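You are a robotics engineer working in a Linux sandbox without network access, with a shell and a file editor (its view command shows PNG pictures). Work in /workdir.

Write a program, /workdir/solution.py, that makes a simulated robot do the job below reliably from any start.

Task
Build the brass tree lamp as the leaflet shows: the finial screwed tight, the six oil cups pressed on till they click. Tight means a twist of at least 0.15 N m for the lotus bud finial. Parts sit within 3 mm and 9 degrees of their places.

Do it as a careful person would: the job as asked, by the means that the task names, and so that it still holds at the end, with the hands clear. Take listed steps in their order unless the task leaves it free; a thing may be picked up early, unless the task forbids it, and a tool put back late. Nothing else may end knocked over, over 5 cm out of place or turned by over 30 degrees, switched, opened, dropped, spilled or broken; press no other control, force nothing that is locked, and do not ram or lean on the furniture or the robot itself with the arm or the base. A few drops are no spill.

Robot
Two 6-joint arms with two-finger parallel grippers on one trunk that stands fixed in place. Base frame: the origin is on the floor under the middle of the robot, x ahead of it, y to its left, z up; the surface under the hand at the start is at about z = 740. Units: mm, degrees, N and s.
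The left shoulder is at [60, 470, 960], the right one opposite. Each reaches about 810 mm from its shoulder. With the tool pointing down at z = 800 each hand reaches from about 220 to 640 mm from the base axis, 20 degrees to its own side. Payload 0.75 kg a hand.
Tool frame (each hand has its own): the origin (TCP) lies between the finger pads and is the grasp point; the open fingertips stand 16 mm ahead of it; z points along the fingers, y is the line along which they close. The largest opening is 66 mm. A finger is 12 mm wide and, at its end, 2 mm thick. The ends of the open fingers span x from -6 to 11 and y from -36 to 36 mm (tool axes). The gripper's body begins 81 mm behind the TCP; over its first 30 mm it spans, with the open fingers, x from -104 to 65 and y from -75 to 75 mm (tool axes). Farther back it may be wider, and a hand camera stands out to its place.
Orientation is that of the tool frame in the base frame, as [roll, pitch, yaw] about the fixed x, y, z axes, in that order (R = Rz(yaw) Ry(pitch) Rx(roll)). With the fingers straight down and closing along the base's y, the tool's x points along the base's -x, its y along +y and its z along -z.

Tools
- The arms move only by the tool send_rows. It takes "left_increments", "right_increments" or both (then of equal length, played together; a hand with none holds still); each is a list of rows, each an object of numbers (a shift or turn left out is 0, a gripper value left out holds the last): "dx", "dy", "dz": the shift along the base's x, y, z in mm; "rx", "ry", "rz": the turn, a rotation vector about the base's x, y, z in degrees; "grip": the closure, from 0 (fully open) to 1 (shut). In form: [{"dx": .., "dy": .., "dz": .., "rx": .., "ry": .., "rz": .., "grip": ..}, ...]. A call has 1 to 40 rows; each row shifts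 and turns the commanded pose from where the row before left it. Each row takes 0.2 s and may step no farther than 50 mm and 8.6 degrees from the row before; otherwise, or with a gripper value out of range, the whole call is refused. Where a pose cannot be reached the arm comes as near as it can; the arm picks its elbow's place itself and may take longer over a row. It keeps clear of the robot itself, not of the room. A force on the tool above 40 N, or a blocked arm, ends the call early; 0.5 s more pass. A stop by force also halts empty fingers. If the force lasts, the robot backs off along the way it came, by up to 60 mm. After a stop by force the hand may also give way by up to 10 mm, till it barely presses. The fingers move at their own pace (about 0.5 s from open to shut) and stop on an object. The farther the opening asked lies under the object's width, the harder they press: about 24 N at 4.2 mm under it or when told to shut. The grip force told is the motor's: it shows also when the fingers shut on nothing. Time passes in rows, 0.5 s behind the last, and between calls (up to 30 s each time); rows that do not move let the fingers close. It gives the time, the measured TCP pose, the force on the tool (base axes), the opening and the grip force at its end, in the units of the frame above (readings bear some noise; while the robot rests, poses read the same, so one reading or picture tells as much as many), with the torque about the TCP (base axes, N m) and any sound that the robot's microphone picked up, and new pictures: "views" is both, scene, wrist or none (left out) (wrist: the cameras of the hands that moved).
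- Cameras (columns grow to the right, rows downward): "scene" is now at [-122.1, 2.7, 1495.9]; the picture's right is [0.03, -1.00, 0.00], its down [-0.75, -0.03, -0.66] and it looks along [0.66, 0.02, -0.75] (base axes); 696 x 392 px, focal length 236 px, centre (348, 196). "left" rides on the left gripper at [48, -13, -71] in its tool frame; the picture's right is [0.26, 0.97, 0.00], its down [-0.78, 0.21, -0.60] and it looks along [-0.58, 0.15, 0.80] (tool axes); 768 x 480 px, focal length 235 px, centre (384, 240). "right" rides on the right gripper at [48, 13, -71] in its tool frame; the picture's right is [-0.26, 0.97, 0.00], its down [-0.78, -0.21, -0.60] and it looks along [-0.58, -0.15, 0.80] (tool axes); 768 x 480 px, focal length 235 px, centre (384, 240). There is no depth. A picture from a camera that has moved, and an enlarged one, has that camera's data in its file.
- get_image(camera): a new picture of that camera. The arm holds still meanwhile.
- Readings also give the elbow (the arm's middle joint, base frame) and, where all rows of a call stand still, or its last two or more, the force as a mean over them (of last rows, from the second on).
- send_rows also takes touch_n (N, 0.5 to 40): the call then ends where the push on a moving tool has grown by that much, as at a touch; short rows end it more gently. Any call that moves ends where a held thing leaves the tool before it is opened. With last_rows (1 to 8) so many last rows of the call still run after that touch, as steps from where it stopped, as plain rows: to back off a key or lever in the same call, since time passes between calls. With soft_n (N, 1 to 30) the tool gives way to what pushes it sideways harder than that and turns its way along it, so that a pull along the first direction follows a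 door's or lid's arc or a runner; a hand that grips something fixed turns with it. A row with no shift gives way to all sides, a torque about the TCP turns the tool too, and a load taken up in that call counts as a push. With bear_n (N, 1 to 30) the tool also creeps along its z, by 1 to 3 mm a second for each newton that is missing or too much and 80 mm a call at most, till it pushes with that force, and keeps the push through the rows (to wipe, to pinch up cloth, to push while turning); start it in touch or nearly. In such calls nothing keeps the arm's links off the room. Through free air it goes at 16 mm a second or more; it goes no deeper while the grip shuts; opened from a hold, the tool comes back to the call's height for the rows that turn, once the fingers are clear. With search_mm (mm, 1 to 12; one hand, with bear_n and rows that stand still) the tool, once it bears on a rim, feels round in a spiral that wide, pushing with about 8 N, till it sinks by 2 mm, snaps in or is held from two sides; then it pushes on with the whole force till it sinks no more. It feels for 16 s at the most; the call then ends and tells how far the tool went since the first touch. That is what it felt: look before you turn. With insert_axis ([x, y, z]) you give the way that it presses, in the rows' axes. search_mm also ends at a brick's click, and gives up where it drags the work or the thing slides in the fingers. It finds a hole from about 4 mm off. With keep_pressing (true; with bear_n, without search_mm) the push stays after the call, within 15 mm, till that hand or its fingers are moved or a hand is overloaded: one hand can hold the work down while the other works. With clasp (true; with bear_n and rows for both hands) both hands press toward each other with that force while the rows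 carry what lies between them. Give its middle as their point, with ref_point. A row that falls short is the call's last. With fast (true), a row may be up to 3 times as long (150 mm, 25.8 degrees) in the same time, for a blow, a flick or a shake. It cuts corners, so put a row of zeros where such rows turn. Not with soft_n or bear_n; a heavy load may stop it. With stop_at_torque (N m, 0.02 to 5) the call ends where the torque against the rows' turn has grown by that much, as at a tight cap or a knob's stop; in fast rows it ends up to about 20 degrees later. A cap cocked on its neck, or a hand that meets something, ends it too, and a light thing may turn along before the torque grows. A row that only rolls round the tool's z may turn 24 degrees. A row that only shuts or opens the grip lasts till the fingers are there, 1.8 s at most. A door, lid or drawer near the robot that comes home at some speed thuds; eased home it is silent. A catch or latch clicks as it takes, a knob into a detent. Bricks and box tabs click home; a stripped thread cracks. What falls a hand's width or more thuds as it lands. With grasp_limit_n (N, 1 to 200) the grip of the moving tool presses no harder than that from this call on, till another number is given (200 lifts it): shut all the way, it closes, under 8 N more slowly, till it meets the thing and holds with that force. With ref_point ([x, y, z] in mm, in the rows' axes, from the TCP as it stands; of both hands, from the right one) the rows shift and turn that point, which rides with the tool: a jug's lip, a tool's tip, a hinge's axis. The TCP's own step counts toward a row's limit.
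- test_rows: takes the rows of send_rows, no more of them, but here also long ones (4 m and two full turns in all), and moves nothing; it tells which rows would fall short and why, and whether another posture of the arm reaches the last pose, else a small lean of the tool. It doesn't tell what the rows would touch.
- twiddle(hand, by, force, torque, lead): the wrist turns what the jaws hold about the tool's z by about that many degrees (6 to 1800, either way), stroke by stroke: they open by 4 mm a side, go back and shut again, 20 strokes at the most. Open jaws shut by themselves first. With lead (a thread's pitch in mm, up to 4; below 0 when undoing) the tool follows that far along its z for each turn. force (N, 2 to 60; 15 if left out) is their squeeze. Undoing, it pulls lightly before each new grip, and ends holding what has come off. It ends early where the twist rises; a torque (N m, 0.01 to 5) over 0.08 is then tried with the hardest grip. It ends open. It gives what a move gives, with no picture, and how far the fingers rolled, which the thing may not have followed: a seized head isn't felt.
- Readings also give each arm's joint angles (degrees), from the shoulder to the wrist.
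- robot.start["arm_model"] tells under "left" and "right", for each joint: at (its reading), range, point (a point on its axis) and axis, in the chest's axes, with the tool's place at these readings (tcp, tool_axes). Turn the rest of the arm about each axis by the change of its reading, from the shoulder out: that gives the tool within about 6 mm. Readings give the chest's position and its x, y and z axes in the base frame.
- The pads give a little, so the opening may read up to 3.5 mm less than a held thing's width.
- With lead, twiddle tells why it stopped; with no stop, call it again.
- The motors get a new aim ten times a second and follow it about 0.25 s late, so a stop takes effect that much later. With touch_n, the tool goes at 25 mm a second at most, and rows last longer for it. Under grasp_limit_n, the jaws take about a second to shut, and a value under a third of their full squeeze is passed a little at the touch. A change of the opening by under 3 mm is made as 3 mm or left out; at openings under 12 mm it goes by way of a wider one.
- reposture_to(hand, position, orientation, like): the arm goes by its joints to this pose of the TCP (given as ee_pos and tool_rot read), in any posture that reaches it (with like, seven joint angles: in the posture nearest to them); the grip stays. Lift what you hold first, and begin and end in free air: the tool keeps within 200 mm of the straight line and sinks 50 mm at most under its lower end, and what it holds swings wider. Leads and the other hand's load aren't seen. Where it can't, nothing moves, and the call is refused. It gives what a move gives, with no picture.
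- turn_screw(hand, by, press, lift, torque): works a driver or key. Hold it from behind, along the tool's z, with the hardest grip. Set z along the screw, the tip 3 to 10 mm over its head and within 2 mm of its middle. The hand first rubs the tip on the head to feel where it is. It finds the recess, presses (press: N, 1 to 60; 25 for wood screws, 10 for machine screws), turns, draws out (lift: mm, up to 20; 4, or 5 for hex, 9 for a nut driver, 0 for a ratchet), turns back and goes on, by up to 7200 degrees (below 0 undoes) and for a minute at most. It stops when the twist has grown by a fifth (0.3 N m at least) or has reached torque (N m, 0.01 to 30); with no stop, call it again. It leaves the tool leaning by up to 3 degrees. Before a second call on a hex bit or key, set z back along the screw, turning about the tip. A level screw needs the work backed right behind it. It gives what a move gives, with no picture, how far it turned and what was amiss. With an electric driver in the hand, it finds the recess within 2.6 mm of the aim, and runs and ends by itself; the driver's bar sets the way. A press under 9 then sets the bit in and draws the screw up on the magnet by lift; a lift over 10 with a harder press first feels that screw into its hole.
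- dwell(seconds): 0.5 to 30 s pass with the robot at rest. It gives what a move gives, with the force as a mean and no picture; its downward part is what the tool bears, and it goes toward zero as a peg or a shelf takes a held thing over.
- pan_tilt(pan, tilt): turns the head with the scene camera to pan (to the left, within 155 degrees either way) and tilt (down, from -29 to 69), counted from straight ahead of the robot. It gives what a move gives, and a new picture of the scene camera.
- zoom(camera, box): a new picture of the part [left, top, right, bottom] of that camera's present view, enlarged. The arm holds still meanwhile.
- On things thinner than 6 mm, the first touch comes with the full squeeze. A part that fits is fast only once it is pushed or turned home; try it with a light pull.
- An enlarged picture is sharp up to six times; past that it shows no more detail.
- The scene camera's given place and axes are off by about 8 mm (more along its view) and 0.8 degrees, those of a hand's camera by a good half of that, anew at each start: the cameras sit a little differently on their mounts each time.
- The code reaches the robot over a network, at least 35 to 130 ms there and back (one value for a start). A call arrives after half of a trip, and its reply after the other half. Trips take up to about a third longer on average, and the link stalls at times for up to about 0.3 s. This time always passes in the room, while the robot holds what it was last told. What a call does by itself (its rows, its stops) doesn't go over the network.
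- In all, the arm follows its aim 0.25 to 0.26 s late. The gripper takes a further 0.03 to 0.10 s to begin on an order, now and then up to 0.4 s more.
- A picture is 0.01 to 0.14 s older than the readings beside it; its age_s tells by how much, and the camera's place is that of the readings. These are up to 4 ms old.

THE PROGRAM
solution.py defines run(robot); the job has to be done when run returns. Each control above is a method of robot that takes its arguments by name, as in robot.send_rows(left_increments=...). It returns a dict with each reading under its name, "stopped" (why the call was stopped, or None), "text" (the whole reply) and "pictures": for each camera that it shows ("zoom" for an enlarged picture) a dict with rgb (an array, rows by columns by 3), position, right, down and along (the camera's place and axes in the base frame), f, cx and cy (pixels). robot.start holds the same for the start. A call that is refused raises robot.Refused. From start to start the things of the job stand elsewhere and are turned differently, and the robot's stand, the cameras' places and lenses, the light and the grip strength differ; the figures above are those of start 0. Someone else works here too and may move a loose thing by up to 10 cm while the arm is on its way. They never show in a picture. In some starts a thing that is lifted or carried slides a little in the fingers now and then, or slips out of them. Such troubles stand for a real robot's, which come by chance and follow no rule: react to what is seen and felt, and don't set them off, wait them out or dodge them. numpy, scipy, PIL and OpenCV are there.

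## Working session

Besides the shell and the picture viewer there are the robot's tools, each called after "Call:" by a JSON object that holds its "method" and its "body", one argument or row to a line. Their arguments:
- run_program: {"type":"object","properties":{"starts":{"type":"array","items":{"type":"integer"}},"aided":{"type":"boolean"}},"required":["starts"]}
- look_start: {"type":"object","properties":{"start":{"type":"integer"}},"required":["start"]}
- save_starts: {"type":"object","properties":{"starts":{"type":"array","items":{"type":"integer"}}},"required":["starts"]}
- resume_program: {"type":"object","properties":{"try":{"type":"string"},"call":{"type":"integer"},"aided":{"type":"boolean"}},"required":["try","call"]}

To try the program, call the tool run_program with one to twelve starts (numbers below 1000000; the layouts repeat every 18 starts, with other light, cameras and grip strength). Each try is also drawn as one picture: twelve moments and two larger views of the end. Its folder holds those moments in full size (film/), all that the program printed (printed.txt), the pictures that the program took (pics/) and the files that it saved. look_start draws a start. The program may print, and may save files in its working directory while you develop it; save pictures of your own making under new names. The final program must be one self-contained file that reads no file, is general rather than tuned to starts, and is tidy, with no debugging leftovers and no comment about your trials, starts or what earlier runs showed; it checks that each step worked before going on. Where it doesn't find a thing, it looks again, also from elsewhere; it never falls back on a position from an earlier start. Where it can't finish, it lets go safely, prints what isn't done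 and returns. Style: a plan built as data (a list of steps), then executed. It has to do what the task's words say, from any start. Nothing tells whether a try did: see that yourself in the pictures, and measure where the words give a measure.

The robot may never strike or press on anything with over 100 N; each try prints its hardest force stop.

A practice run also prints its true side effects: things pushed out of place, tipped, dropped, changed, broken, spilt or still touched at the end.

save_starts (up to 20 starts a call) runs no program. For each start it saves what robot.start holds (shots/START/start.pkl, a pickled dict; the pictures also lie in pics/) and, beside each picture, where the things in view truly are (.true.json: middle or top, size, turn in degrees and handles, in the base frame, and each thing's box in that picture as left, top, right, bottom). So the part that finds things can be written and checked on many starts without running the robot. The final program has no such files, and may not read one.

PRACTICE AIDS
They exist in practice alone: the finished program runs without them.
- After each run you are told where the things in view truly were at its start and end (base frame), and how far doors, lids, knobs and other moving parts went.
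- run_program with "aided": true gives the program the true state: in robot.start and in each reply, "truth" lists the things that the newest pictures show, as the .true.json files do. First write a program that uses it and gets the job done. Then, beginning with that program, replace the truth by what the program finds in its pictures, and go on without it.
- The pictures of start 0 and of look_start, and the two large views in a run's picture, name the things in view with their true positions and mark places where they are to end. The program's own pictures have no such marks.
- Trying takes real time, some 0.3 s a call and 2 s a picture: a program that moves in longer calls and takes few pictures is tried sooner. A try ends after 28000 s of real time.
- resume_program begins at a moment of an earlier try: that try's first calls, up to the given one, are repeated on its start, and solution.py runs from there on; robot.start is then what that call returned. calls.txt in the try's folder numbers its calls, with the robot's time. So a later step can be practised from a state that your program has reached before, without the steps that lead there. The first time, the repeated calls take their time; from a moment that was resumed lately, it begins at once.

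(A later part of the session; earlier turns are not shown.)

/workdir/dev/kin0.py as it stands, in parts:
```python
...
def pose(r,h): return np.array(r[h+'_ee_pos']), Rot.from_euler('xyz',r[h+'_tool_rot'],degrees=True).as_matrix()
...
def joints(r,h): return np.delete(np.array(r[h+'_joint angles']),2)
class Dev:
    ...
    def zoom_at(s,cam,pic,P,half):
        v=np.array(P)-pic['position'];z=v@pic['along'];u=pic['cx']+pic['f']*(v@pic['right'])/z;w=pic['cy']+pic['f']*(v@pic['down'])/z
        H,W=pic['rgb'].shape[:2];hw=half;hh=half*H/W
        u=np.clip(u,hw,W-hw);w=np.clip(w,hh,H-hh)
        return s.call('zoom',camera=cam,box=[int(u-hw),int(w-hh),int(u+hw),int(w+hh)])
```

View /workdir/m.png

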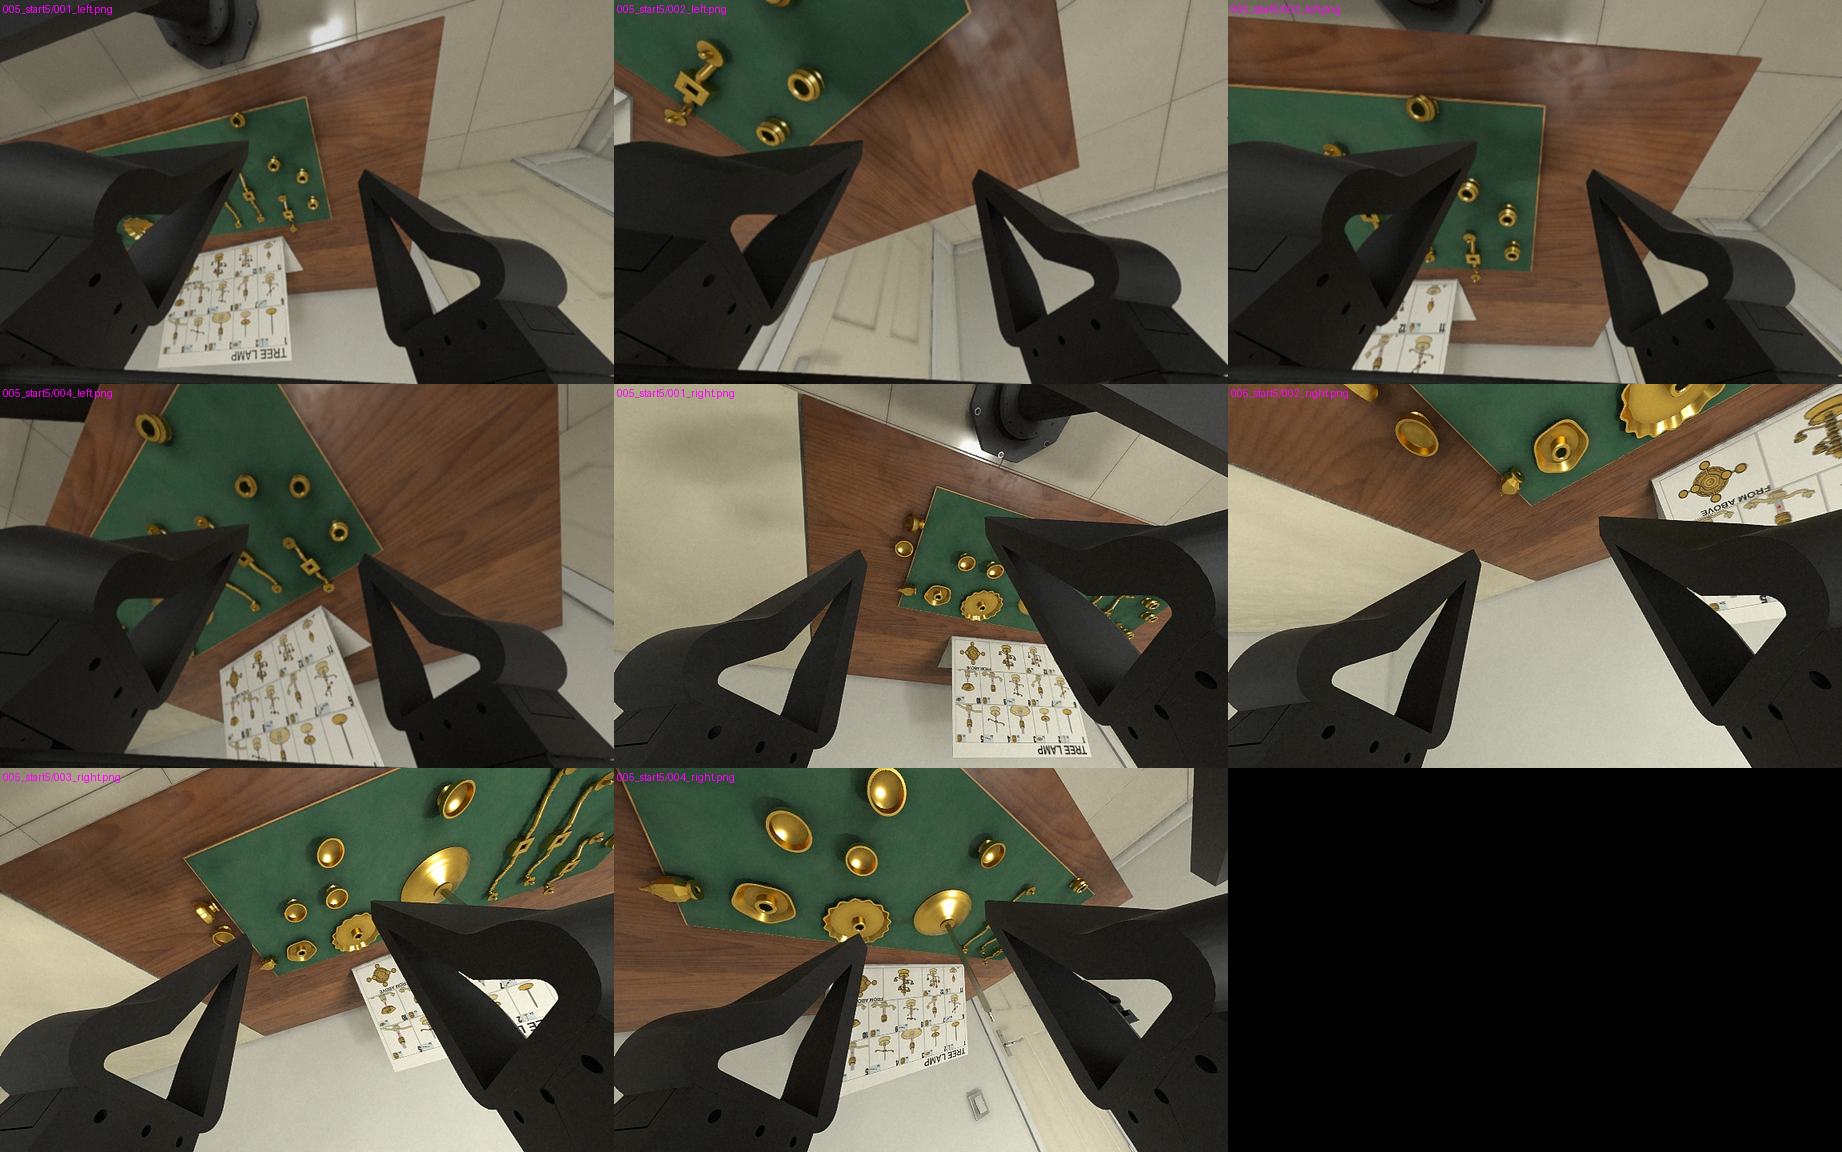

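```bash
cd /workdir; cat > dev/cam0.py <<'E'
import numpy as np, cv2, pickle, json
from kin0 import *
def camR(p): 
    R=np.array([p['right'],p['down'],p['along']],float).T
    U,_,V=np.linalg.svd(R);return U@V
def proj(C,R,f,cx,cy,P):
    v=(np.asarray(P,float)-C)@R
    return np.stack([cx+f*v[...,0]/v[...,2],cy+f*v[...,1]/v[...,2]],-1),v[...,2]
def ortho(p,z=740,C=None,R=None,x=(200,850),y=(-650,650),res=1.0):
    C=np.array(p['position']) if C is None else C;R=camR(p) if R is None else R
    X,Y=np.meshgrid(np.arange(x[1],x[0],-res),np.arange(y[1],y[0],-res),indexing='ij')
    uv,d=proj(C,R,p['f'],p['cx'],p['cy'],np.stack([X,Y,X*0+z],-1));uv[d<1]=-9
    return cv2.remap(p['rgb'],(uv[...,0]-.5).astype('f4'),(uv[...,1]-.5).astype('f4'),cv2.INTER_LINEAR)
def loadpic(fn):
    p=json.load(open(fn.replace('.png','.json')));p={k:np.array(v) if isinstance(v,list) else v for k,v in p.items()}
    p['rgb']=cv2.imread(fn)[...,::-1].copy();return p
def save(fn,im): cv2.imwrite(fn,np.ascontiguousarray(im[...,::-1]) if im.ndim==3 else im)
E
cd dev; python3 - <<'E'
from cam0 import *
ps=[loadpic('../runs/003_start5/pics/%s.png'%n) for n in ['001_scene','007_zoom']]+[loadpic('../runs/005_start5/pics/%s.png'%n) for n in ['001_left','003_left','001_right','003_right']]
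o=[ortho(p,res=1.4) for p in ps]
save('../m.png',np.vstack([np.hstack(o[i:i+2]) for i in (0,2,4)]))
E
```

```text
(no output)
```

View /workdir/m.png

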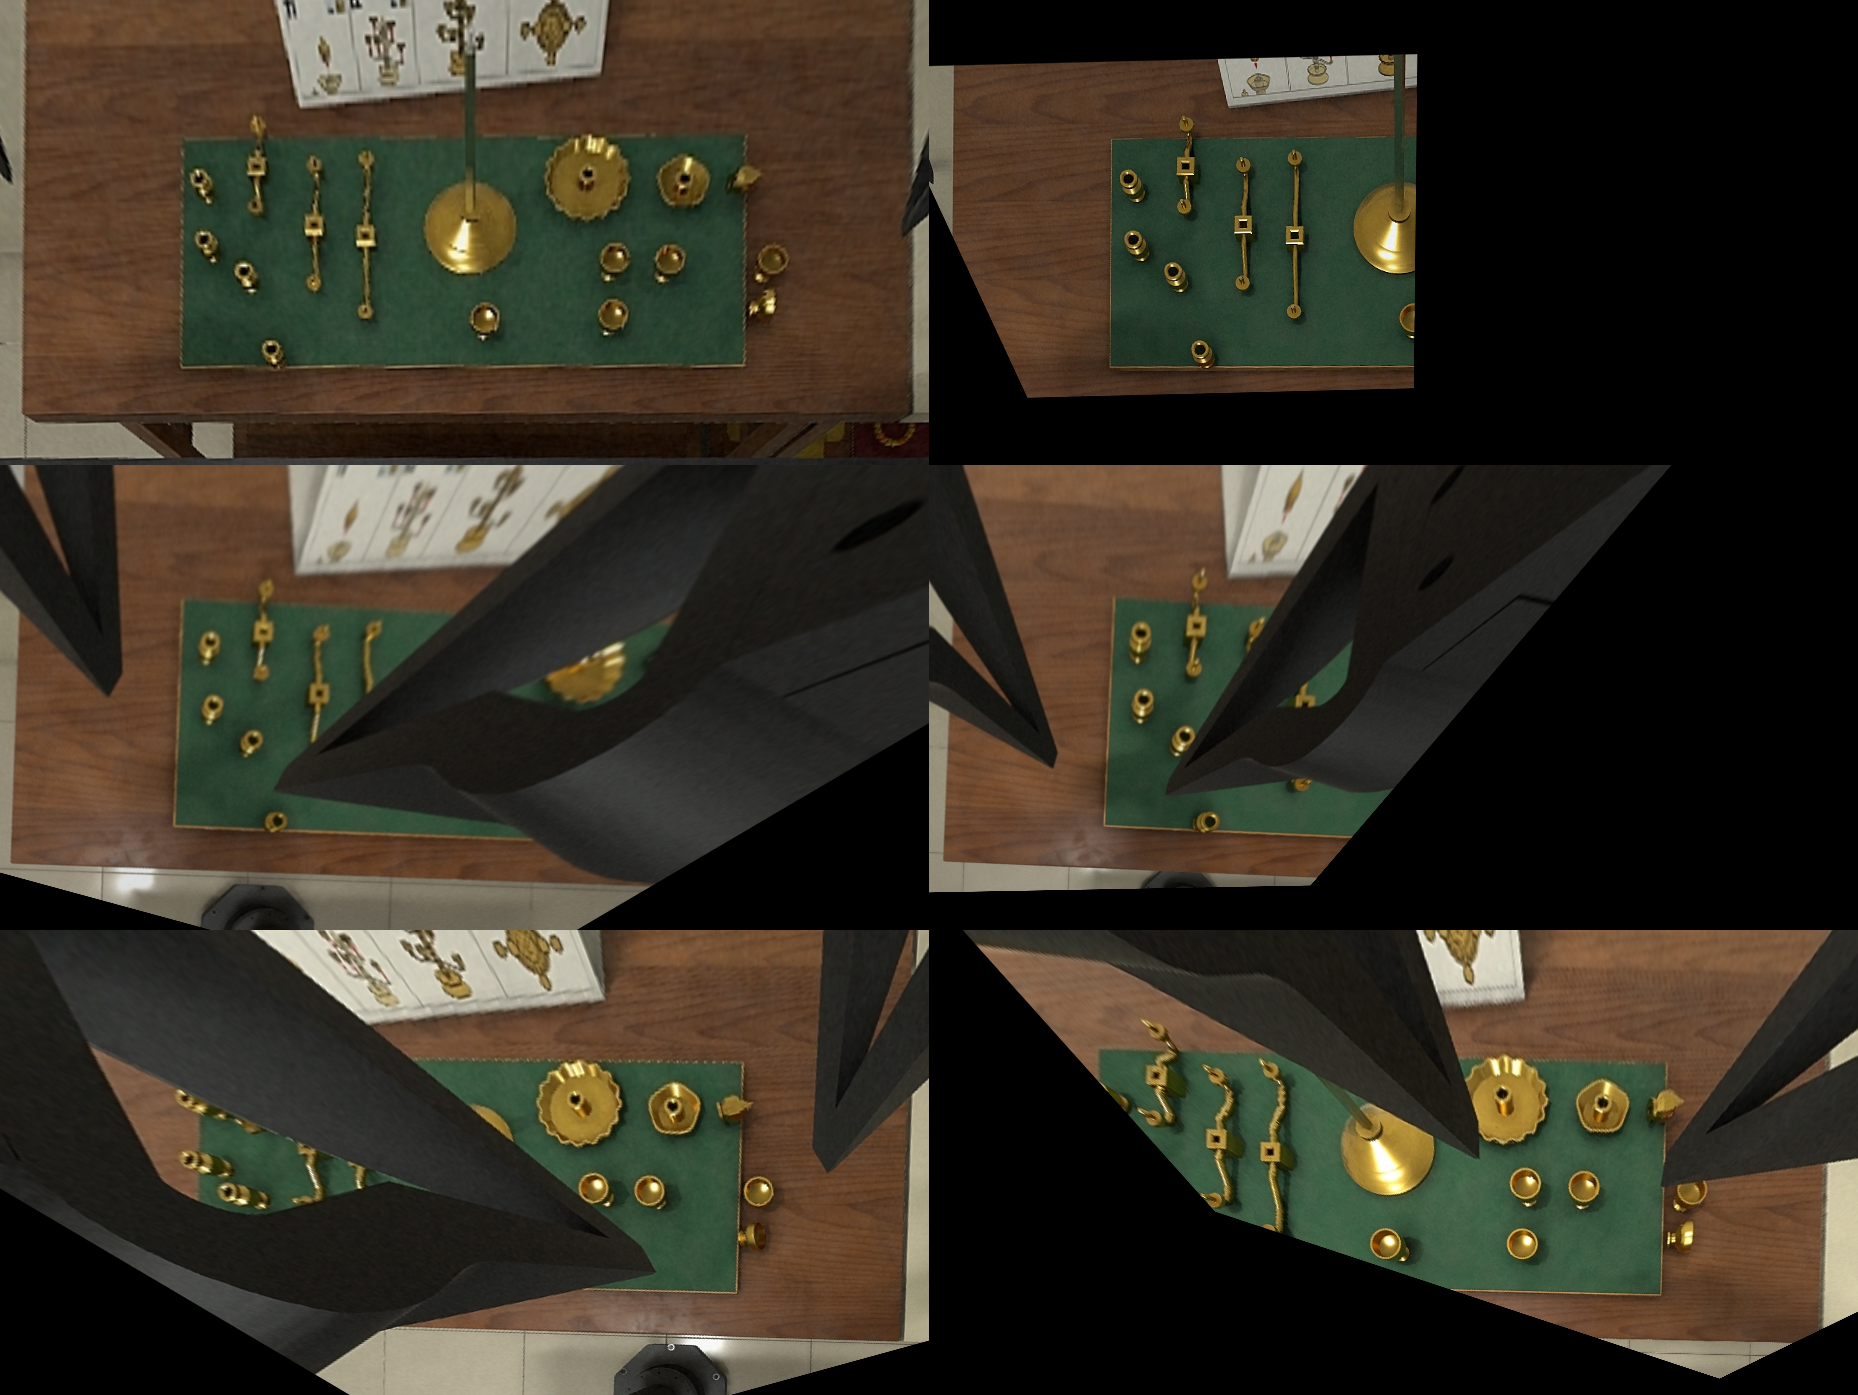

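```bash
cd /workdir/dev; cat > sfm0.py <<'E'
from cam0 import *
import sys
from scipy.optimize import least_squares
from scipy.sparse import lil_matrix
run=sys.argv[1]
L=pickle.load(open(f'../runs/{run}/log.pkl','rb'))
V=[]
for e in L:
    for h in SH:
        if h in e['r']['pictures']:
            p=e['r']['pictures'][h];V.append(dict(h=h,p=p,C=np.array(p['position']),R=camR(p),read=e['read'],cmd=e['cmd'][h]))
mask={h:cv2.erode((np.percentile([v['p']['rgb'].max(2) for v in V if v['h']==h],75,axis=0)>95).astype('u1'),np.ones((9,9))) for h in SH}
sift=cv2.SIFT_create(contrastThreshold=0.008,enable_precise_upscale=True)
for v in V:
    im=v['p']['rgb'];g=cv2.cvtColor(im,cv2.COLOR_RGB2GRAY);f=im.astype('f4')
    brass=((f[...,1]-f[...,2])>0.42*f[...,1])&(f[...,0]>f[...,1])&(f[...,1]>0.66*f[...,0])
    m=mask[v['h']]&(1-cv2.dilate(brass.astype('u1'),np.ones((5,5))))&(cv2.blur(im.max(2),(9,9))>55)
    k,d=sift.detectAndCompute(g,m);v['uv']=np.array([x.pt for x in k])+.5;v['d']=np.sqrt(d/d.sum(1,keepdims=True))
    v['n']=(v['uv']-[384,240])/v['p']['f']
print([len(v['uv']) for v in V])
bf=cv2.BFMatcher();par={}
def find(a):
    while par.setdefault(a,a)!=a: a=par[a]
    return a
for i,a in enumerate(V):
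    for j,b in enumerate(V[:i]):
        m=[x[0] for x in bf.knnMatch(a['d'],b['d'],2) if x[0].distance<.78*x[1].distance]
        if len(m)<12: continue
        I=np.array([x.queryIdx for x in m]);J=np.array([x.trainIdx for x in m])
        ra=np.c_[a['n'][I],np.ones(len(I))]@a['R'].T;rb=np.c_[b['n'][J],np.ones(len(I))]@b['R'].T
        ra/=np.linalg.norm(ra,axis=1)[:,None];rb/=np.linalg.norm(rb,axis=1)[:,None]
        t=a['C']-b['C'];t/=np.linalg.norm(t);ok=np.abs(np.cross(ra,rb)@t)<.1
        I,J=I[ok],J[ok]
        if len(I)<12: continue
        E,inl=cv2.findEssentialMat(a['n'][I],b['n'][J],np.eye(3),cv2.RANSAC,.999,1.0/235)
        if E is None or inl.sum()<12: continue
        for x,y in zip(I[inl[:,0]>0],J[inl[:,0]>0]): par[find((i,x))]=find((j,y))
T={}
for k in list(par): T.setdefault(find(k),[]).append(k)
T=[t for t in T.values() if len(t)>=3 and len({i for i,_ in t})==len(t)]
P=[];obs=[]
for t in T:
    A=np.zeros((3,3));b=np.zeros(3);rs=[]
    for i,x in t:
        r=V[i]['R']@np.r_[V[i]['n'][x],1];r/=np.linalg.norm(r);M=np.eye(3)-np.outer(r,r);A+=M;b+=M@V[i]['C'];rs.append(r)
    X=np.linalg.solve(A,b)
    c=[(X-V[i]['C'])@r/np.linalg.norm(X-V[i]['C']) for (i,x),r in zip(t,rs)]
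    if min(c)<np.cos(.12) or min(np.linalg.norm(X-V[i]['C']) for i,x in t)<90 or np.linalg.norm(X)>4000: continue
    for i,x in t: obs.append((i,len(P),*V[i]['uv'][x]))
    P.append(X)
obs=np.array(obs);P=np.array(P);print(len(P),len(obs),np.bincount(obs[:,0].astype(int)))
for v in V: del v['d']; v['p']={k:x for k,x in v['p'].items() if k!='rgb'}
pickle.dump((V,P,obs),open(f'{run}_tracks.pkl','wb'))
E
time python3 sfm0.py 005_start5; time python3 sfm0.py 005_start1
```

```text
[1363, 1164, 1514, 1033, 1067, 1048, 1309, 1201, 1786, 1047, 863, 1160, 1151, 812, 974, 1584, 1148, 905, 1318, 962, 1223, 1000, 1299, 1072, 1151, 1423, 1091, 1295, 1170, 1424, 1708, 1080, 1196, 1552, 1143, 1039, 713, 1016, 1043, 1208, 910, 1370, 1294, 1274, 1230, 1393, 929, 853, 909, 792, 1059, 1129, 1164, 1407, 1536, 901]
1032 5118 [194  70 267 114  38  32 114  65 200  89  68  94  98  51 180  55 112  11
 192  32 125  52 100  87 136  97  55 102  86  80 332  18 115  32 114  49
  94  19  79 102  89 106  27  56 195  49  74  17  74  15  82   0  39  86
 211  48]
[818, 915, 998, 1023, 725, 1032, 1020, 1059, 1486, 1208, 496, 995, 881, 843, 554, 1188, 822, 1076, 826, 1045, 772, 1012, 842, 1045, 867, 1311, 888, 1046, 888, 1247, 935, 1163, 761, 1411, 854, 1123, 425, 1020, 672, 1028, 565, 1178, 949, 1249, 646, 1120, 540, 1042, 469, 950, 615, 1152, 959, 1189, 1092, 972]
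1154 5691 [213  56 270  60 182  26 242  19 192  80  59  62 256  58  87  82 115  26
 133   8 183  30  95  67 210  99 118  71 190  91 233  22 211  34  93   0
  71  17 201  82 154  91 101  68 139  46 118  22 116   6 105   0 135  56
 145  45]
real	0m24.766s
user	0m38.220s
sys	0m0.849s

real	0m18.629s
user	0m27.915s
sys	0m0.773s
```

```bash
cd /workdir/dev; cat > ba0.py <<'E'
from cam0 import *
import sys, scipy.sparse as sp, scipy.sparse.linalg as spl
np.set_printoptions(precision=2,suppress=True,linewidth=200)
run=sys.argv[1]
V,P,obs=pickle.load(open(f'{run}_tracks.pkl','rb'))
vi=obs[:,0].astype(int);pi=obs[:,1].astype(int);uv=obs[:,2:]
n=len(V);C0=np.array([v['C'] for v in V]);R0=np.array([v['R'] for v in V]);hid=np.array([v['h']=='right' for v in V]).astype(int)
def res(x,P,K):
    C=C0+x[:,:3];R=Rot.from_rotvec(x[:,3:],degrees=True).as_matrix()@R0
    v=np.einsum('nji,nj->ni',R[vi],P-C[vi]);m=v[:,:2]/v[:,2:];k=K[hid[vi]]
    return (235.1+k[:,:1])*m*(1+k[:,3:4]*(m**2).sum(1,keepdims=True)*.01)+[384,240]+k[:,1:3]-uv
x=np.zeros((n,6));K=np.zeros((2,4));P0=P.copy()
for it in range(40):
    r=res(x,P[pi],K);s=max(.5,20*.7**it);w=1/np.sqrt(1+(r**2).sum(1)/s**2)**(1 if it<15 else 2)/.4
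    I=[];J=[];D=[];e=1e-4;N=len(r)
    def add(col,d):
        for a in range(2): I.append(np.arange(N)*2+a);J.append(col);D.append(d[:,a]*w)
    for k in range(6): add(vi*6+k,(res(x+np.eye(6)[k]*e,P[pi],K)-r)/e)
    for k in range(4): add(n*6+hid[vi]*4+k,(res(x,P[pi],K+np.eye(4)[k]*e)-r)/e)
    for k in range(3): add(n*6+8+pi*3+k,(res(x,P[pi]+np.eye(3)[k]*e,K)-r)/e)
    A=sp.csr_matrix((np.concatenate(D),(np.concatenate(I),np.concatenate(J))),shape=(2*N,n*6+8+P.size))
    pr=np.r_[np.tile([1/15]*3+[1/5]*3,n),[.3 if len(sys.argv)<3 else 1e3]*8,np.full(P.size,1/2000)]**2
    H=(A.T@A+sp.diags(pr)).tocsc();cur=np.r_[x.ravel(),K.ravel(),(P-P0).ravel()]
    d=spl.spsolve(H+sp.diags(H.diagonal()*(1e-3 if it<8 else 1e-9)),-A.T@(r*w[:,None]).ravel()-pr*cur)
    x+=d[:n*6].reshape(-1,6);K+=d[n*6:n*6+8].reshape(2,4);P=P+d[n*6+8:].reshape(-1,3)
rn=np.linalg.norm(r,axis=1);print('median',np.median(rn),(rn<1).mean(),K)
cnt=np.bincount(vi[rn<1],minlength=n)
Hd=H.toarray();cov=np.linalg.inv(Hd)[:n*6,:n*6]
for i,v in enumerate(V):
    v['Ct']=v['C']+x[i,:3];v['Rt']=RV(x[i,3:])@v['R'];v['cnt']=cnt[i]
for h in SH:
    for i,v in enumerate(V):
        if v['h']==h and cnt[i]>15:
            p,R=pose(v['read'],h);dp=v['Ct']+RV(x[i,3:])@(p-v['C'])-p
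            print(h[0],cnt[i],np.round(joints(v['read'],h)),'tcp',dp,'rot',x[i,3:],'tool',R.T@x[i,3:])
S=Hd[:n*6,:n*6]-Hd[:n*6,n*6:]@np.linalg.solve(Hd[n*6:,n*6:],Hd[n*6:,:n*6])-np.diag(pr[:n*6])
pickle.dump((V,P,x,S),open(f'{run}_ba.pkl','wb'))
print(np.histogram(P[:,2],np.arange(720,770,2)))
E
python3 ba0.py 005_start5; python3 ba0.py 005_start1 | head -3;  python3 ba0.py 005_start1 fix| head -1
```

```text
median 0.20589440756542335 0.8165298944900352 [[ 0.23  0.46 -0.3   0.22]
 [ 0.83  0.58  0.32  0.07]]
l 169 [42. 13. 83.  0. 84. 42.] tcp [-0.78 -1.53  2.92] rot [-0.4   0.34  1.34] tool [ 0.41  0.35 -1.33]
l 229 [ 10. -15. 107.   1.  88. -20.] tcp [ 2.8  -0.24  1.32] rot [-0.73 -0.37  1.31] tool [ 0.45 -0.7  -1.3 ]
l 21 [  9.   2. 122.  -8.  49.  52.] tcp [ 2.78 -3.39  0.8 ] rot [-1.08 -0.28  1.44] tool [ 0.77  0.42 -1.59]
l 84 [ 14.   0. 121.   0.  62.   0.] tcp [3.39 0.73 0.86] rot [-0.57 -0.54  1.59] tool [ 0.51 -0.67 -1.56]
l 178 [ 12.  22.  80.   1.  78. -44.] tcp [3.34 0.3  3.76] rot [-0.67 -0.37  1.56] tool [ 0.07 -0.8  -1.55]
l 62 [ 16. -19. 139.  33.  50. -94.] tcp [5.89 5.65 0.99] rot [-0.86  0.56  1.81] tool [-0.36 -0.65 -1.94]
l 68 [ 16. -17. 124.  -0.  70.  11.] tcp [ 2.23 -1.16  2.09] rot [-0.94 -0.12  1.44] tool [ 0.88 -0.21 -1.47]
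l 166 [ 54.  -6. 125. -37.  30.  66.] tcp [-2.61  3.94 -3.59] rot [-1.29  1.03  1.74] tool [ 0.05  0.37 -2.37]
l 105 [ 13.  13.  98.  31.  54. -89.] tcp [4.96 4.65 0.7 ] rot [-1.16  0.42  1.58] tool [-0.38 -0.86 -1.77]
l 177 [ 31.  22.  73.   8.  75. -26.] tcp [1.  2.5 2.3] rot [-0.76  0.4   1.34] tool [ 0.46 -0.46 -1.45]
l 90 [ 37. -24. 146. -26.  35.  52.] tcp [-0.81  1.9  -1.95] rot [-1.36  0.36  1.65] tool [ 0.39  0.24 -2.12]
l 82 [ 25.  33.  73.   5.  71. -55.] tcp [3.71 1.74 3.05] rot [-0.74 -0.04  1.71] tool [-0.06 -0.73 -1.71]
l 105 [  8.  -5. 114.   6.  56. -11.] tcp [ 1.51 -0.25  1.28] rot [-1.17 -0.09  1.47] tool [ 0.65 -0.48 -1.69]
l 41 [ 15.   6. 100. -14.  52.  13.] tcp [-1.23 -1.58  0.81] rot [-1.52 -0.15  1.32] tool [ 0.82 -0.12 -1.84]
l 60 [ 19.  -3. 128. -18.  38.  60.] tcp [ 1.74 -3.36  0.94] rot [-1.15 -0.05  1.68] tool [ 0.38  0.32 -1.97]
l 295 [ 39.  -5. 129. -10.  44.  17.] tcp [-0.25  2.73  0.45] rot [-0.76  0.12  1.86] tool [ 0.3  -0.1  -1.99]
l 85 [ -2. -32. 139.  14.  47. -22.] tcp [ 1.45  1.15 -1.61] rot [-1.63 -0.14  1.26] tool [ 0.79 -0.56 -1.82]
l 95 [ 29.   8. 100. -12.  35.  13.] tcp [-2.09  1.76 -4.04] rot [-1.77  0.17  1.26] tool [ 0.54 -0.43 -2.06]
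l 80 [ 37. -16. 138.  26.  26. -42.] tcp [1.77 6.41 2.35] rot [-0.98  1.38  1.65] tool [ 0.37 -0.05 -2.34]
l 57 [ 17. -31. 144. -16.  50.  36.] tcp [ 0.71 -1.42 -1.81] rot [-1.34 -0.31  1.42] tool [ 0.76  0.02 -1.83]
l 69 [ 33.  -5. 132.  -4.  47.  42.] tcp [0.44 0.29 2.53] rot [-0.79  0.31  1.67] tool [ 0.55  0.34 -1.76]
l 21 [ 23.   3. 116. -56.  37. 107.] tcp [-1.29 -2.91 -3.99] rot [-2.35 -0.52  0.92] tool [ 0.74  0.72 -2.36]
l 168 [ 47.  -5. 117. -11.  44.  47.] tcp [-2.22  2.33 -1.38] rot [-1.03  0.73  1.7 ] tool [ 0.3   0.28 -2.08]
l 53 [ 38.  -5. 121.  -7.  57.  65.] tcp [-0.41 -2.22  0.59] rot [-0.75  0.21  1.48] tool [ 0.36  0.4  -1.59]
l 45 [ 43.  -7. 129. -14.  48.  69.] tcp [-0.74 -1.53  0.07] rot [-0.74  0.41  1.68] tool [ 0.15  0.47 -1.81]
l 67 [ 30.   6. 132. -66.  24.  76.] tcp [-1.48  2.18 -1.44] rot [-1.44 -0.22  1.81] tool [ 0.02 -0.04 -2.33]
l 24 [  4.  12. 103.   2.  71.  37.] tcp [ 7.03 -3.95  3.61] rot [-0.33  0.21  1.24] tool [ 0.27  0.4  -1.21]
l 184 [ 16.  19.  78.  10.  75. -49.] tcp [3.16 1.82 2.81] rot [-0.89  0.19  1.44] tool [ 0.23 -0.72 -1.52]
r 55 [51. 12. 83.  0. 86. 51.] tcp [ 1.48  3.36 -3.6 ] rot [ 0.6  -0.04  0.51] tool [-0.6  -0.04 -0.51]
r 86 [ 10. -15. 108.   1.  88. -20.] tcp [-0.83  1.78 -1.32] rot [1.33 0.13 0.89] tool [-1.2  -0.53 -0.91]
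r 23 [ 35.   9. 107. -38.  48.  78.] tcp [-3.46 -5.72 -2.36] rot [-0.45  0.54  0.45] tool [ 0.24  0.37 -0.71]
r 46 [ 44. -10. 119.  -9.  54.  52.] tcp [-1.79  2.08 -4.  ] rot [ 0.03 -0.46  0.2 ] tool [-0.12 -0.42 -0.23]
r 75 [ 31.   3. 109.  20.  46. -22.] tcp [ 1.29 -1.65 -0.83] rot [ 0.67 -0.75  0.61] tool [-0.29 -0.88 -0.72]
r 82 [ 31.   2. 104.   2.  54.  10.] tcp [-1.77 -2.39 -3.34] rot [ 0.65 -0.51  0.68] tool [-0.63 -0.65 -0.57]
r 35 [ 30.  -9. 123.  46.  46. -77.] tcp [ 3.64 -1.3   6.55] rot [ 0.68 -0.47  0.58] tool [-0.14 -0.74 -0.67]
r 42 [ 24. -10. 114.   1.  77. -44.] tcp [-2.25  1.03  2.95] rot [1.15 0.62 0.74] tool [-1.01 -0.8  -0.77]
r 24 [35. 20. 89. -4. 67. 43.] tcp [ 0.54 -0.   -2.33] rot [ 0.51 -0.02  0.34] tool [-0.54  0.05 -0.28]
r 34 [ 18.   6. 100.  -7.  54.   4.] tcp [-3.84 -2.81 -4.33] rot [ 0.39 -0.52  0.68] tool [-0.43 -0.66 -0.51]
r 74 [ 36.   9. 110.  -6.  31.  11.] tcp [-0.37 -2.8  -0.  ] rot [-0.11 -0.28  0.2 ] tool [ 0.11 -0.19 -0.29]
r 81 [ 45.   0. 121.  -3.  50.  22.] tcp [-0.77  2.4  -2.99] rot [ 0.71 -0.26  0.33] tool [-0.58 -0.53 -0.26]
r 83 [ 22.  18. 102.   1.  57. -18.] tcp [-0.25 -1.35 -1.68] rot [ 1.06 -0.02  0.59] tool [-0.82 -0.69 -0.56]
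r 66 [ 22.  31.  74.   0.  78. -20.] tcp [ 0.58 -2.05 -1.98] rot [ 1.35 -0.05  0.71] tool [-0.94 -0.93 -0.76]
r 16 [ 18.   2. 112.  -5.  54.  43.] tcp [ 0.21  8.66 -4.79] rot [-0.3  -0.29 -0.61] tool [ 0.29 -0.43  0.53]
r 22 [ 25.  26.  86.  -4.  77. -43.] tcp [-0.06  0.26  0.28] rot [1.16 0.71 0.47] tool [-0.98 -0.81 -0.67]
r 33 [ 16.  -1. 133.  -0.  37.   3.] tcp [-4.09  1.06  2.11] rot [ 0.1  -0.02  0.18] tool [-0.13 -0.04 -0.16]
r 16 [ 19.  -0. 119. -28.  31.  33.] tcp [-5.13 10.83  7.11] rot [-1.89  1.21 -1.57] tool [2.27 1.53 0.07]
r 89 [ 47.  -2. 110.   0.  73.  16.] tcp [-1.67  3.75 -0.21] rot [0.85 0.3  0.41] tool [-0.89 -0.18 -0.41]
r 97 [ 47.  -3. 130.   3.  37.  16.] tcp [-0.4   1.53 -1.23] rot [ 0.43 -0.26  0.28] tool [-0.33 -0.4  -0.25]
r 48 [ 38.  -0. 128.   3.  48. -24.] tcp [-1.61  1.36  1.42] rot [0.66 0.28 0.44] tool [-0.61 -0.43 -0.38]
r 36 [ 17.  10. 112.   3.  67. -14.] tcp [-1.29  0.74 -4.36] rot [ 1.51 -0.36  0.4 ] tool [-1.07 -1.01 -0.62]
r 67 [ 26. -12. 126.   1.  51.   3.] tcp [-3.74  1.38 -3.41] rot [ 0.49 -0.5   0.31] tool [-0.33 -0.64 -0.26]
r 36 [ 22.   8. 111.  32.  47. -66.] tcp [-0.08 -2.12  2.46] rot [ 0.89 -0.57  0.54] tool [-0.11 -1.01 -0.62]
(array([ 2,  4, 10, 11, 16, 13, 61, 70, 60, 38, 27, 14, 16, 14, 13, 15,  9,  5,  7,  8,  6,  6,  3,  5]), array([720, 722, 724, 726, 728, 730, 732, 734, 736, 738, 740, 742, 744, 746, 748, 750, 752, 754, 756, 758, 760, 762, 764, 766, 768]))
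median 0.1943176676671265 0.8327183271832719 [[-0.4  -0.03 -0.15 -0.03]
 [-0.18  0.2   0.09 -0.19]]
l 188 [60. 10. 76.  0. 96. 60.] tcp [-4.93 -9.4   1.47] rot [-3.75  1.74  0.31] tool [ 3.75  1.74 -0.28]
median 0.197109871080653 0.8337726234405202 [[-0. -0. -0.  0.]
```

```bash
cd /workdir/dev; cat > fit0.py <<'E'
from cam0 import *
import sys
np.set_printoptions(precision=2,suppress=True,linewidth=200)
def grav(h,q):
    p,R,O,A=fk(h,q,True);e=O[2];w=O[3]
    ms=[(1,.8,(SH[h]+e)/2+(e-SH[h])*.2),(2,.32,e+(w-e)*.35),(3,.41,e+(w-e)*.83),(4,.12,w+R[:,2]*45),(5,.25,w+R[:,2]*60),(5,.6,p+R@[-24,0,-95])]
    return np.array([sum(np.cross((c-O[j])/1000,[0,0,-9.81*m])@A[j] for k,m,c in ms if k>=j) for j in range(6)])
for run in sys.argv[1:]:
    V,P,x,S=pickle.load(open(f'{run}_ba.pkl','rb'));n=len(V)
    cols={};prev={}
    def add(name,i,dp,dw): cols.setdefault(name,np.zeros((n,6)))[i]+=np.r_[dp,dw]
    for i,v in enumerate(V):
        h=v['h'];q=ik(h,*pose(v['read'],h),joints(v['read'],h));p,R,O,A=fk(h,q,True);C=v['C'];g=grav(h,q)
        qc=ik(h,*v['cmd'],q);dq=np.tanh((q-prev.get(h,q))/2);prev[h]=q
        v['q']=q;v['J']=np.array([np.r_[np.cross(A[j],C-O[j])*np.pi/180,A[j]] for j in range(6)]).T
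        for j in range(6):
            d=v['J'][:,j]
            for nm,f in dict(off=1,grav=g[j],sg=np.tanh(g[j]/.05),dir=dq[j],gain=(q[j]-[30,0,110,0,55,0][j])/60,sin=np.sin(rad(q[j])),cos=np.cos(rad(q[j])),sin2=np.sin(rad(2*q[j])),cos2=np.cos(rad(2*q[j]))).items():
                add((nm,h,j),i,d[:3]*f,d[3:]*f)
        for k in range(3):
            e=np.eye(3)[k]
            add(('mp',h,k),i,R[:,k],[0,0,0]);add(('mr',h,k),i,[0,0,0],R[:,k])
            add(('bp',h,k),i,e,[0,0,0]);add(('br',h,k),i,np.cross(e,C-SH[h])*np.pi/180,e)
            add(('gp','',k),i,e,[0,0,0]);add(('gr','',k),i,np.cross(e,C)*np.pi/180,e)
            add(('len',h,k),i,[O[2]-O[1],O[3]-O[2],R[:,2]*200][k]/300,[0,0,0])
        add(('gs','',0),i,(C-[400,0,900])/100,[0,0,0])
    base=['gp','gr','gs','mp','mr','off']
    for extra in [[],['grav'],['sg'],['dir'],['gain'],['sin','cos'],['grav','sg'],['grav','dir'],['grav','gain'],['grav','sin','cos'],['grav','len','bp','br'],['grav','sg','dir'],['grav','sin','cos','sg','dir'],['grav','sin','cos','sin2','cos2','sg','dir','len','bp','br']]:
        names=[k for k in cols if k[0] in base+extra];B=np.array([cols[k].ravel() for k in names]).T
        sig=np.array([dict(gp=100,gr=10,gs=5,mp=5,mr=.6,len=3,bp=3,br=.5).get(k[0],3) for k in names])
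        c=np.linalg.solve(B.T@S@B+np.diag(1/sig**2),B.T@S@x.ravel());r=(x.ravel()-B@c)
        good=[i for i,v in enumerate(V) if v['cnt']>50];rr=r.reshape(-1,6)[good]
        print(run,extra,len(names),'chi2',round(r@S@r),'rms',np.sqrt((rr**2).mean(0)))
        if extra in (['grav','sg','dir'],['grav','sin','cos','sg','dir']):
            for nm in ['mp','mr','off']+extra: print('   ',nm,*[np.array([c[i] for i,k in enumerate(names) if k[0]==nm and k[1]==h]) for h in SH])
E
python3 ba0.py 005_start5 fix >/dev/null; python3 fit0.py 005_start5 005_start1
```

```text
005_start5 [] 31 chi2 2079 rms [41.6  22.4  10.58  1.49  3.3   1.91]
005_start5 ['grav'] 43 chi2 1907 rms [47.17 31.89 12.43  1.9   3.52  3.88]
005_start5 ['sg'] 43 chi2 1977 rms [44.28 24.66 13.8   1.9   3.85  2.05]
005_start5 ['dir'] 43 chi2 1714 rms [42.16 20.56  7.41  0.74  3.14  2.49]
005_start5 ['gain'] 43 chi2 1934 rms [43.35 34.74 18.22  2.99  3.68  2.93]
005_start5 ['sin', 'cos'] 55 chi2 1763 rms [53.42 32.74 11.77  1.79  3.84  3.54]
005_start5 ['grav', 'sg'] 55 chi2 1881 rms [46.6  35.59 13.43  2.2   3.31  4.42]
005_start5 ['grav', 'dir'] 55 chi2 1604 rms [44.91 26.57  8.16  1.1   3.09  3.47]
005_start5 ['grav', 'gain'] 55 chi2 1770 rms [54.82 40.74 21.85  3.28  4.88  3.92]
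005_start5 ['grav', 'sin', 'cos'] 67 chi2 1636 rms [60.42 32.63 11.72  1.41  4.58  4.01]
005_start5 ['grav', 'len', 'bp', 'br'] 61 chi2 1820 rms [60.42 38.92 18.8   2.68  5.01  3.84]
005_start5 ['grav', 'sg', 'dir'] 67 chi2 1589 rms [43.74 28.59  9.11  1.4   2.92  3.61]
    mp [ 3.63 -0.77 -8.05] [-0.45 -1.92 -3.57]
    mr [-0.18 -0.02  0.21] [-0.11 -0.2  -0.12]
    off [-0.48 -0.14  0.07  1.04  0.22  1.92] [-0.28  0.04 -0.15  0.77  0.47 -1.88]
    grav [ 0.   -0.   -0.02  0.32  0.13  0.68] [ 0.   -0.02 -0.03  0.07 -0.   -0.82]
    sg [ 0.   -0.14  0.07 -0.02 -0.05  0.05] [ 0.    0.04 -0.15  0.03  0.   -0.02]
    dir [ 0.    0.02  0.   -0.02 -0.   -0.03] [-0.01  0.01 -0.02 -0.06 -0.03 -0.02]
005_start5 ['grav', 'sin', 'cos', 'sg', 'dir'] 91 chi2 1288 rms [66.86 32.4   8.42  0.3   4.19  2.86]
    mp [ 3.25 -0.77 -7.74] [-0.51 -1.9  -3.65]
    mr [-0.2  -0.01  0.18] [-0.11 -0.32 -0.09]
    off [-0.49 -0.23  0.18  1.16  0.29  1.92] [-1.26  0.78 -0.1   1.1   0.98 -2.  ]
    grav [ 0.    0.1  -0.09  0.37  0.22 -0.08] [ 0.   -0.08 -0.17  0.92  0.33 -0.22]
    sin [ 0.02 -0.58 -0.09  0.03 -0.   -0.02] [ 0.5   0.15  0.74  0.37 -0.59 -0.07]
    cos [ 0.1  -0.24 -0.1  -0.15 -0.14 -0.06] [ 0.77 -1.17  0.03 -0.27 -0.35  0.12]
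    sg [ 0.   -0.23  0.18 -0.01 -0.03  0.09] [ 0.    0.78 -0.1  -0.05  0.01 -0.04]
    dir [-0.    0.01 -0.   -0.01 -0.   -0.04] [-0.03 -0.01 -0.03 -0.05 -0.04 -0.02]
005_start5 ['grav', 'sin', 'cos', 'sin2', 'cos2', 'sg', 'dir', 'len', 'bp', 'br'] 133 chi2 963 rms [75.16 47.8  12.94  0.67  3.64  5.97]
005_start1 [] 31 chi2 2466 rms [13.61 22.2  10.77  1.65  0.38  2.29]
005_start1 ['grav'] 43 chi2 2267 rms [ 9.05 13.69  7.47  1.37  0.16  0.99]
005_start1 ['sg'] 43 chi2 2353 rms [ 9.01 15.9   7.64  1.46  0.26  1.62]
005_start1 ['dir'] 43 chi2 2113 rms [17.41 19.66  8.74  1.28  0.46  1.84]
005_start1 ['gain'] 43 chi2 2295 rms [ 6.08 10.56  6.99  0.95  0.46  0.71]
005_start1 ['sin', 'cos'] 55 chi2 2083 rms [14.24 19.37 10.81  1.33  0.24  1.49]
005_start1 ['grav', 'sg'] 55 chi2 2188 rms [6.11 9.88 6.28 1.29 0.18 0.51]
005_start1 ['grav', 'dir'] 55 chi2 1891 rms [16.93 15.07  7.62  1.17  0.7   0.75]
005_start1 ['grav', 'gain'] 55 chi2 2111 rms [ 7.76 12.35  7.86  1.28  0.25  0.51]
005_start1 ['grav', 'sin', 'cos'] 67 chi2 1883 rms [12.74 17.34 12.11  1.08  0.52  0.43]
005_start1 ['grav', 'len', 'bp', 'br'] 61 chi2 2182 rms [ 3.99 10.99  6.84  1.29  0.44  0.86]
005_start1 ['grav', 'sg', 'dir'] 67 chi2 1831 rms [14.94 10.45  6.04  1.04  0.75  0.15]
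    mp [ 1.56 -1.84  1.27] [-0.76  0.31  1.43]
    mr [ 0.6  -0.38 -0.32] [ 0.04  0.01 -0.13]
    off [-1.05  0.13 -0.06  3.03 -2.08 -0.67] [-1.1  -0.06  0.1   2.42 -2.13  0.45]
    grav [ 0.   -0.01 -0.01  0.43  0.16 -3.74] [ 0.   -0.   -0.01 -0.16 -0.29  0.46]
    sg [ 0.    0.13 -0.06 -0.03 -0.09  0.1 ] [ 0.   -0.06  0.1  -0.02 -0.06 -0.07]
    dir [-0.01 -0.   -0.02 -0.02  0.01 -0.01] [ 0.    0.03  0.01  0.01 -0.04 -0.03]
005_start1 ['grav', 'sin', 'cos', 'sg', 'dir'] 91 chi2 1568 rms [21.34 18.27 11.73  0.84  0.33  0.28]
    mp [ 1.84 -1.94  0.92] [-0.79  0.33  2.19]
    mr [ 0.6  -0.4  -0.27] [ 0.04  0.17 -0.07]
    off [-1.4   0.08  0.04  3.15 -2.37 -0.64] [-1.99 -0.35 -0.18  1.8  -2.07  0.33]
    grav [ 0.   -0.05  0.02  0.65  0.01 -2.41] [ 0.   -0.07  0.19 -1.8  -0.8   0.81]
    sin [ 0.25  0.23 -0.11  0.24  0.24  0.1 ] [ 0.53  0.64 -0.12 -0.78 -0.13 -0.06]
    cos [ 0.21  0.23  0.15 -0.11  0.24 -0.01] [ 0.82  0.71 -0.01  0.66  0.17  0.02]
    sg [ 0.    0.08  0.04 -0.04 -0.09 -0.01] [ 0.   -0.35 -0.18  0.04 -0.04 -0.04]
    dir [-0.02 -0.   -0.01 -0.01  0.   -0.01] [-0.01  0.04  0.02  0.03 -0.05 -0.03]
005_start1 ['grav', 'sin', 'cos', 'sin2', 'cos2', 'sg', 'dir', 'len', 'bp', 'br'] 133 chi2 1279 rms [29.46 20.07 15.01  0.46  0.31  2.05]
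```

```bash
cd /workdir/dev; sed -i 's/gp=100,gr=10,gs=5/gp=2,gr=.2,gs=.3/; s/if v\[.cnt.\]>50/if v["cnt"]>100/' fit0.py; sed -i "s/rr=r.reshape(-1,6)\[good\]/G=np.array([cols[k].ravel() for k in cols if k[0] in ('gp','gr','gs')]).T.reshape(-1,6,7)[good].reshape(-1,7);rr=r.reshape(-1,6)[good].ravel();W=np.tile([1,1,1,5,5,5],len(good));rr=(rr-G@np.linalg.lstsq(G*W[:,None],rr*W)[0]).reshape(-1,6)/" fit0.py; sed -i "s/if extra in (/if extra in ([],['grav'],/" fit0.py; python3 fit0.py 005_start5 005_start1 | grep -v "^    s[ig]\|^    cos"
```

```text
005_start5 [] 31 chi2 2149 rms [0.43 0.38 0.62 0.04 0.05 0.07]
    mp [ 4.   -1.21 -8.92] [-0.62 -2.04 -3.96]
    mr [-0.18 -0.06 -0.13] [-0.14 -0.15 -0.14]
    off [-0.4  -0.25 -0.04  1.05  0.22  1.62] [-0.33 -0.16 -0.41  0.72  0.54 -1.91]
005_start5 ['grav'] 43 chi2 2003 rms [0.45 0.39 0.67 0.06 0.06 0.06]
    mp [ 3.85 -1.25 -8.34] [-0.31 -2.04 -4.16]
    mr [-0.18 -0.04  0.03] [-0.13 -0.19 -0.14]
    off [-0.42 -0.4   0.12  1.05  0.17  1.78] [-0.29 -0.01 -0.38  0.73  0.61 -1.92]
    grav [ 0.    0.01 -0.    0.22  0.06  1.4 ] [ 0.   -0.   -0.02  0.16 -0.11 -1.4 ]
005_start5 ['sg'] 43 chi2 2054 rms [0.4  0.38 0.63 0.05 0.05 0.06]
005_start5 ['dir'] 43 chi2 1787 rms [0.47 0.42 0.59 0.05 0.06 0.06]
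005_start5 ['gain'] 43 chi2 2021 rms [0.44 0.4  0.61 0.05 0.06 0.07]
005_start5 ['sin', 'cos'] 55 chi2 1862 rms [0.46 0.38 0.64 0.05 0.06 0.06]
005_start5 ['grav', 'sg'] 55 chi2 1982 rms [0.45 0.4  0.69 0.07 0.06 0.07]
005_start5 ['grav', 'dir'] 55 chi2 1686 rms [0.46 0.4  0.66 0.07 0.06 0.05]
005_start5 ['grav', 'gain'] 55 chi2 1882 rms [0.49 0.39 0.67 0.07 0.07 0.07]
005_start5 ['grav', 'sin', 'cos'] 67 chi2 1740 rms [0.44 0.38 0.68 0.07 0.07 0.06]
005_start5 ['grav', 'len', 'bp', 'br'] 61 chi2 1921 rms [0.47 0.42 0.69 0.07 0.05 0.06]
005_start5 ['grav', 'sg', 'dir'] 67 chi2 1668 rms [0.46 0.4  0.68 0.08 0.07 0.06]
    mp [ 3.74 -1.1  -8.08] [-0.61 -1.85 -3.91]
    mr [-0.18 -0.02  0.16] [-0.1  -0.18 -0.1 ]
    off [-0.43 -0.2   0.07  1.05  0.2   1.9 ] [-0.32  0.04 -0.2   0.77  0.56 -1.97]
    grav [ 0.    0.   -0.01  0.22  0.12 -0.35] [ 0.   -0.02 -0.01 -0.12 -0.09 -0.85]
    dir [ 0.    0.02 -0.   -0.02 -0.   -0.03] [-0.01  0.01 -0.02 -0.06 -0.02 -0.02]
005_start5 ['grav', 'sin', 'cos', 'sg', 'dir'] 91 chi2 1410 rms [0.39 0.37 0.67 0.07 0.06 0.05]
    mp [ 3.74 -1.23 -8.44] [-0.74 -1.76 -4.53]
    mr [-0.18 -0.01  0.07] [-0.11 -0.23 -0.05]
    off [-0.28 -0.3   0.23  1.16  0.18  1.81] [-0.78  0.3   0.26  1.14  0.65 -2.16]
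    grav [ 0.    0.13 -0.13  0.11  0.19 -0.92] [ 0.    0.05 -0.28  0.29  0.19 -0.41]
    dir [ 0.    0.02 -0.   -0.01 -0.01 -0.04] [-0.02  0.   -0.03 -0.05 -0.04 -0.02]
005_start5 ['grav', 'sin', 'cos', 'sin2', 'cos2', 'sg', 'dir', 'len', 'bp', 'br'] 133 chi2 1108 rms [0.37 0.41 0.82 0.07 0.07 0.03]
005_start1 [] 31 chi2 2521 rms [0.3  0.36 0.35 0.05 0.04 0.05]
    mp [ 1.86 -1.87  0.68] [-0.69 -0.22  1.61]
    mr [ 0.61 -0.37 -0.48] [-0.01 -0.12 -0.27]
    off [-1.13  0.09 -0.09  3.06 -2.13 -0.87] [-0.99 -0.06  0.06  2.38 -2.25  0.57]
005_start1 ['grav'] 43 chi2 2282 rms [0.27 0.35 0.32 0.05 0.04 0.05]
    mp [ 1.61 -2.12  1.16] [-0.26 -0.39  1.28]
    mr [ 0.6  -0.39 -0.57] [-0.   -0.11 -0.21]
    off [-1.1   0.07 -0.03  3.04 -2.16 -0.96] [-1.    0.01  0.17  2.38 -2.2   0.52]
    grav [ 0.    0.   -0.    0.32  0.07 -2.  ] [ 0.    0.   -0.03 -0.28 -0.18 -1.16]
005_start1 ['sg'] 43 chi2 2376 rms [0.29 0.35 0.33 0.05 0.04 0.05]
005_start1 ['dir'] 43 chi2 2157 rms [0.29 0.33 0.35 0.05 0.05 0.05]
005_start1 ['gain'] 43 chi2 2303 rms [0.25 0.37 0.37 0.05 0.04 0.06]
005_start1 ['sin', 'cos'] 55 chi2 2114 rms [0.24 0.37 0.38 0.06 0.04 0.06]
005_start1 ['grav', 'sg'] 55 chi2 2197 rms [0.26 0.36 0.33 0.06 0.04 0.05]
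005_start1 ['grav', 'dir'] 55 chi2 1916 rms [0.24 0.34 0.34 0.05 0.04 0.05]
005_start1 ['grav', 'gain'] 55 chi2 2122 rms [0.24 0.41 0.34 0.05 0.04 0.08]
005_start1 ['grav', 'sin', 'cos'] 67 chi2 1909 rms [0.24 0.41 0.38 0.05 0.04 0.08]
005_start1 ['grav', 'len', 'bp', 'br'] 61 chi2 2188 rms [0.25 0.36 0.36 0.07 0.04 0.05]
005_start1 ['grav', 'sg', 'dir'] 67 chi2 1847 rms [0.23 0.35 0.35 0.06 0.04 0.05]
    mp [ 1.63 -1.87  1.19] [-0.84  0.26  1.14]
    mr [ 0.61 -0.38 -0.29] [ 0.02  0.02 -0.13]
    off [-1.07  0.1  -0.05  3.03 -2.07 -0.66] [-1.07 -0.04  0.07  2.42 -2.12  0.45]
    grav [ 0.   -0.01 -0.01  0.43  0.14 -3.95] [ 0.   -0.   -0.   -0.26 -0.31  0.5 ]
    dir [-0.01 -0.   -0.02 -0.02  0.01 -0.01] [ 0.    0.03  0.01  0.01 -0.04 -0.03]
005_start1 ['grav', 'sin', 'cos', 'sg', 'dir'] 91 chi2 1603 rms [0.2  0.44 0.36 0.05 0.04 0.08]
    mp [ 1.93 -2.02  0.54] [-0.99  0.32  1.84]
    mr [ 0.6  -0.4  -0.17] [ 0.03  0.17 -0.08]
    off [-1.4  -0.    0.13  3.17 -2.38 -0.59] [-1.73 -0.24 -0.21  1.81 -2.11  0.34]
    grav [ 0.   -0.01 -0.02  0.55 -0.03 -2.44] [ 0.   -0.06  0.19 -1.74 -0.74  0.86]
    dir [-0.02 -0.   -0.01 -0.01  0.   -0.02] [-0.01  0.04  0.02  0.02 -0.04 -0.02]
005_start1 ['grav', 'sin', 'cos', 'sin2', 'cos2', 'sg', 'dir', 'len', 'bp', 'br'] 133 chi2 1319 rms [0.21 0.43 0.34 0.05 0.04 0.08]
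```

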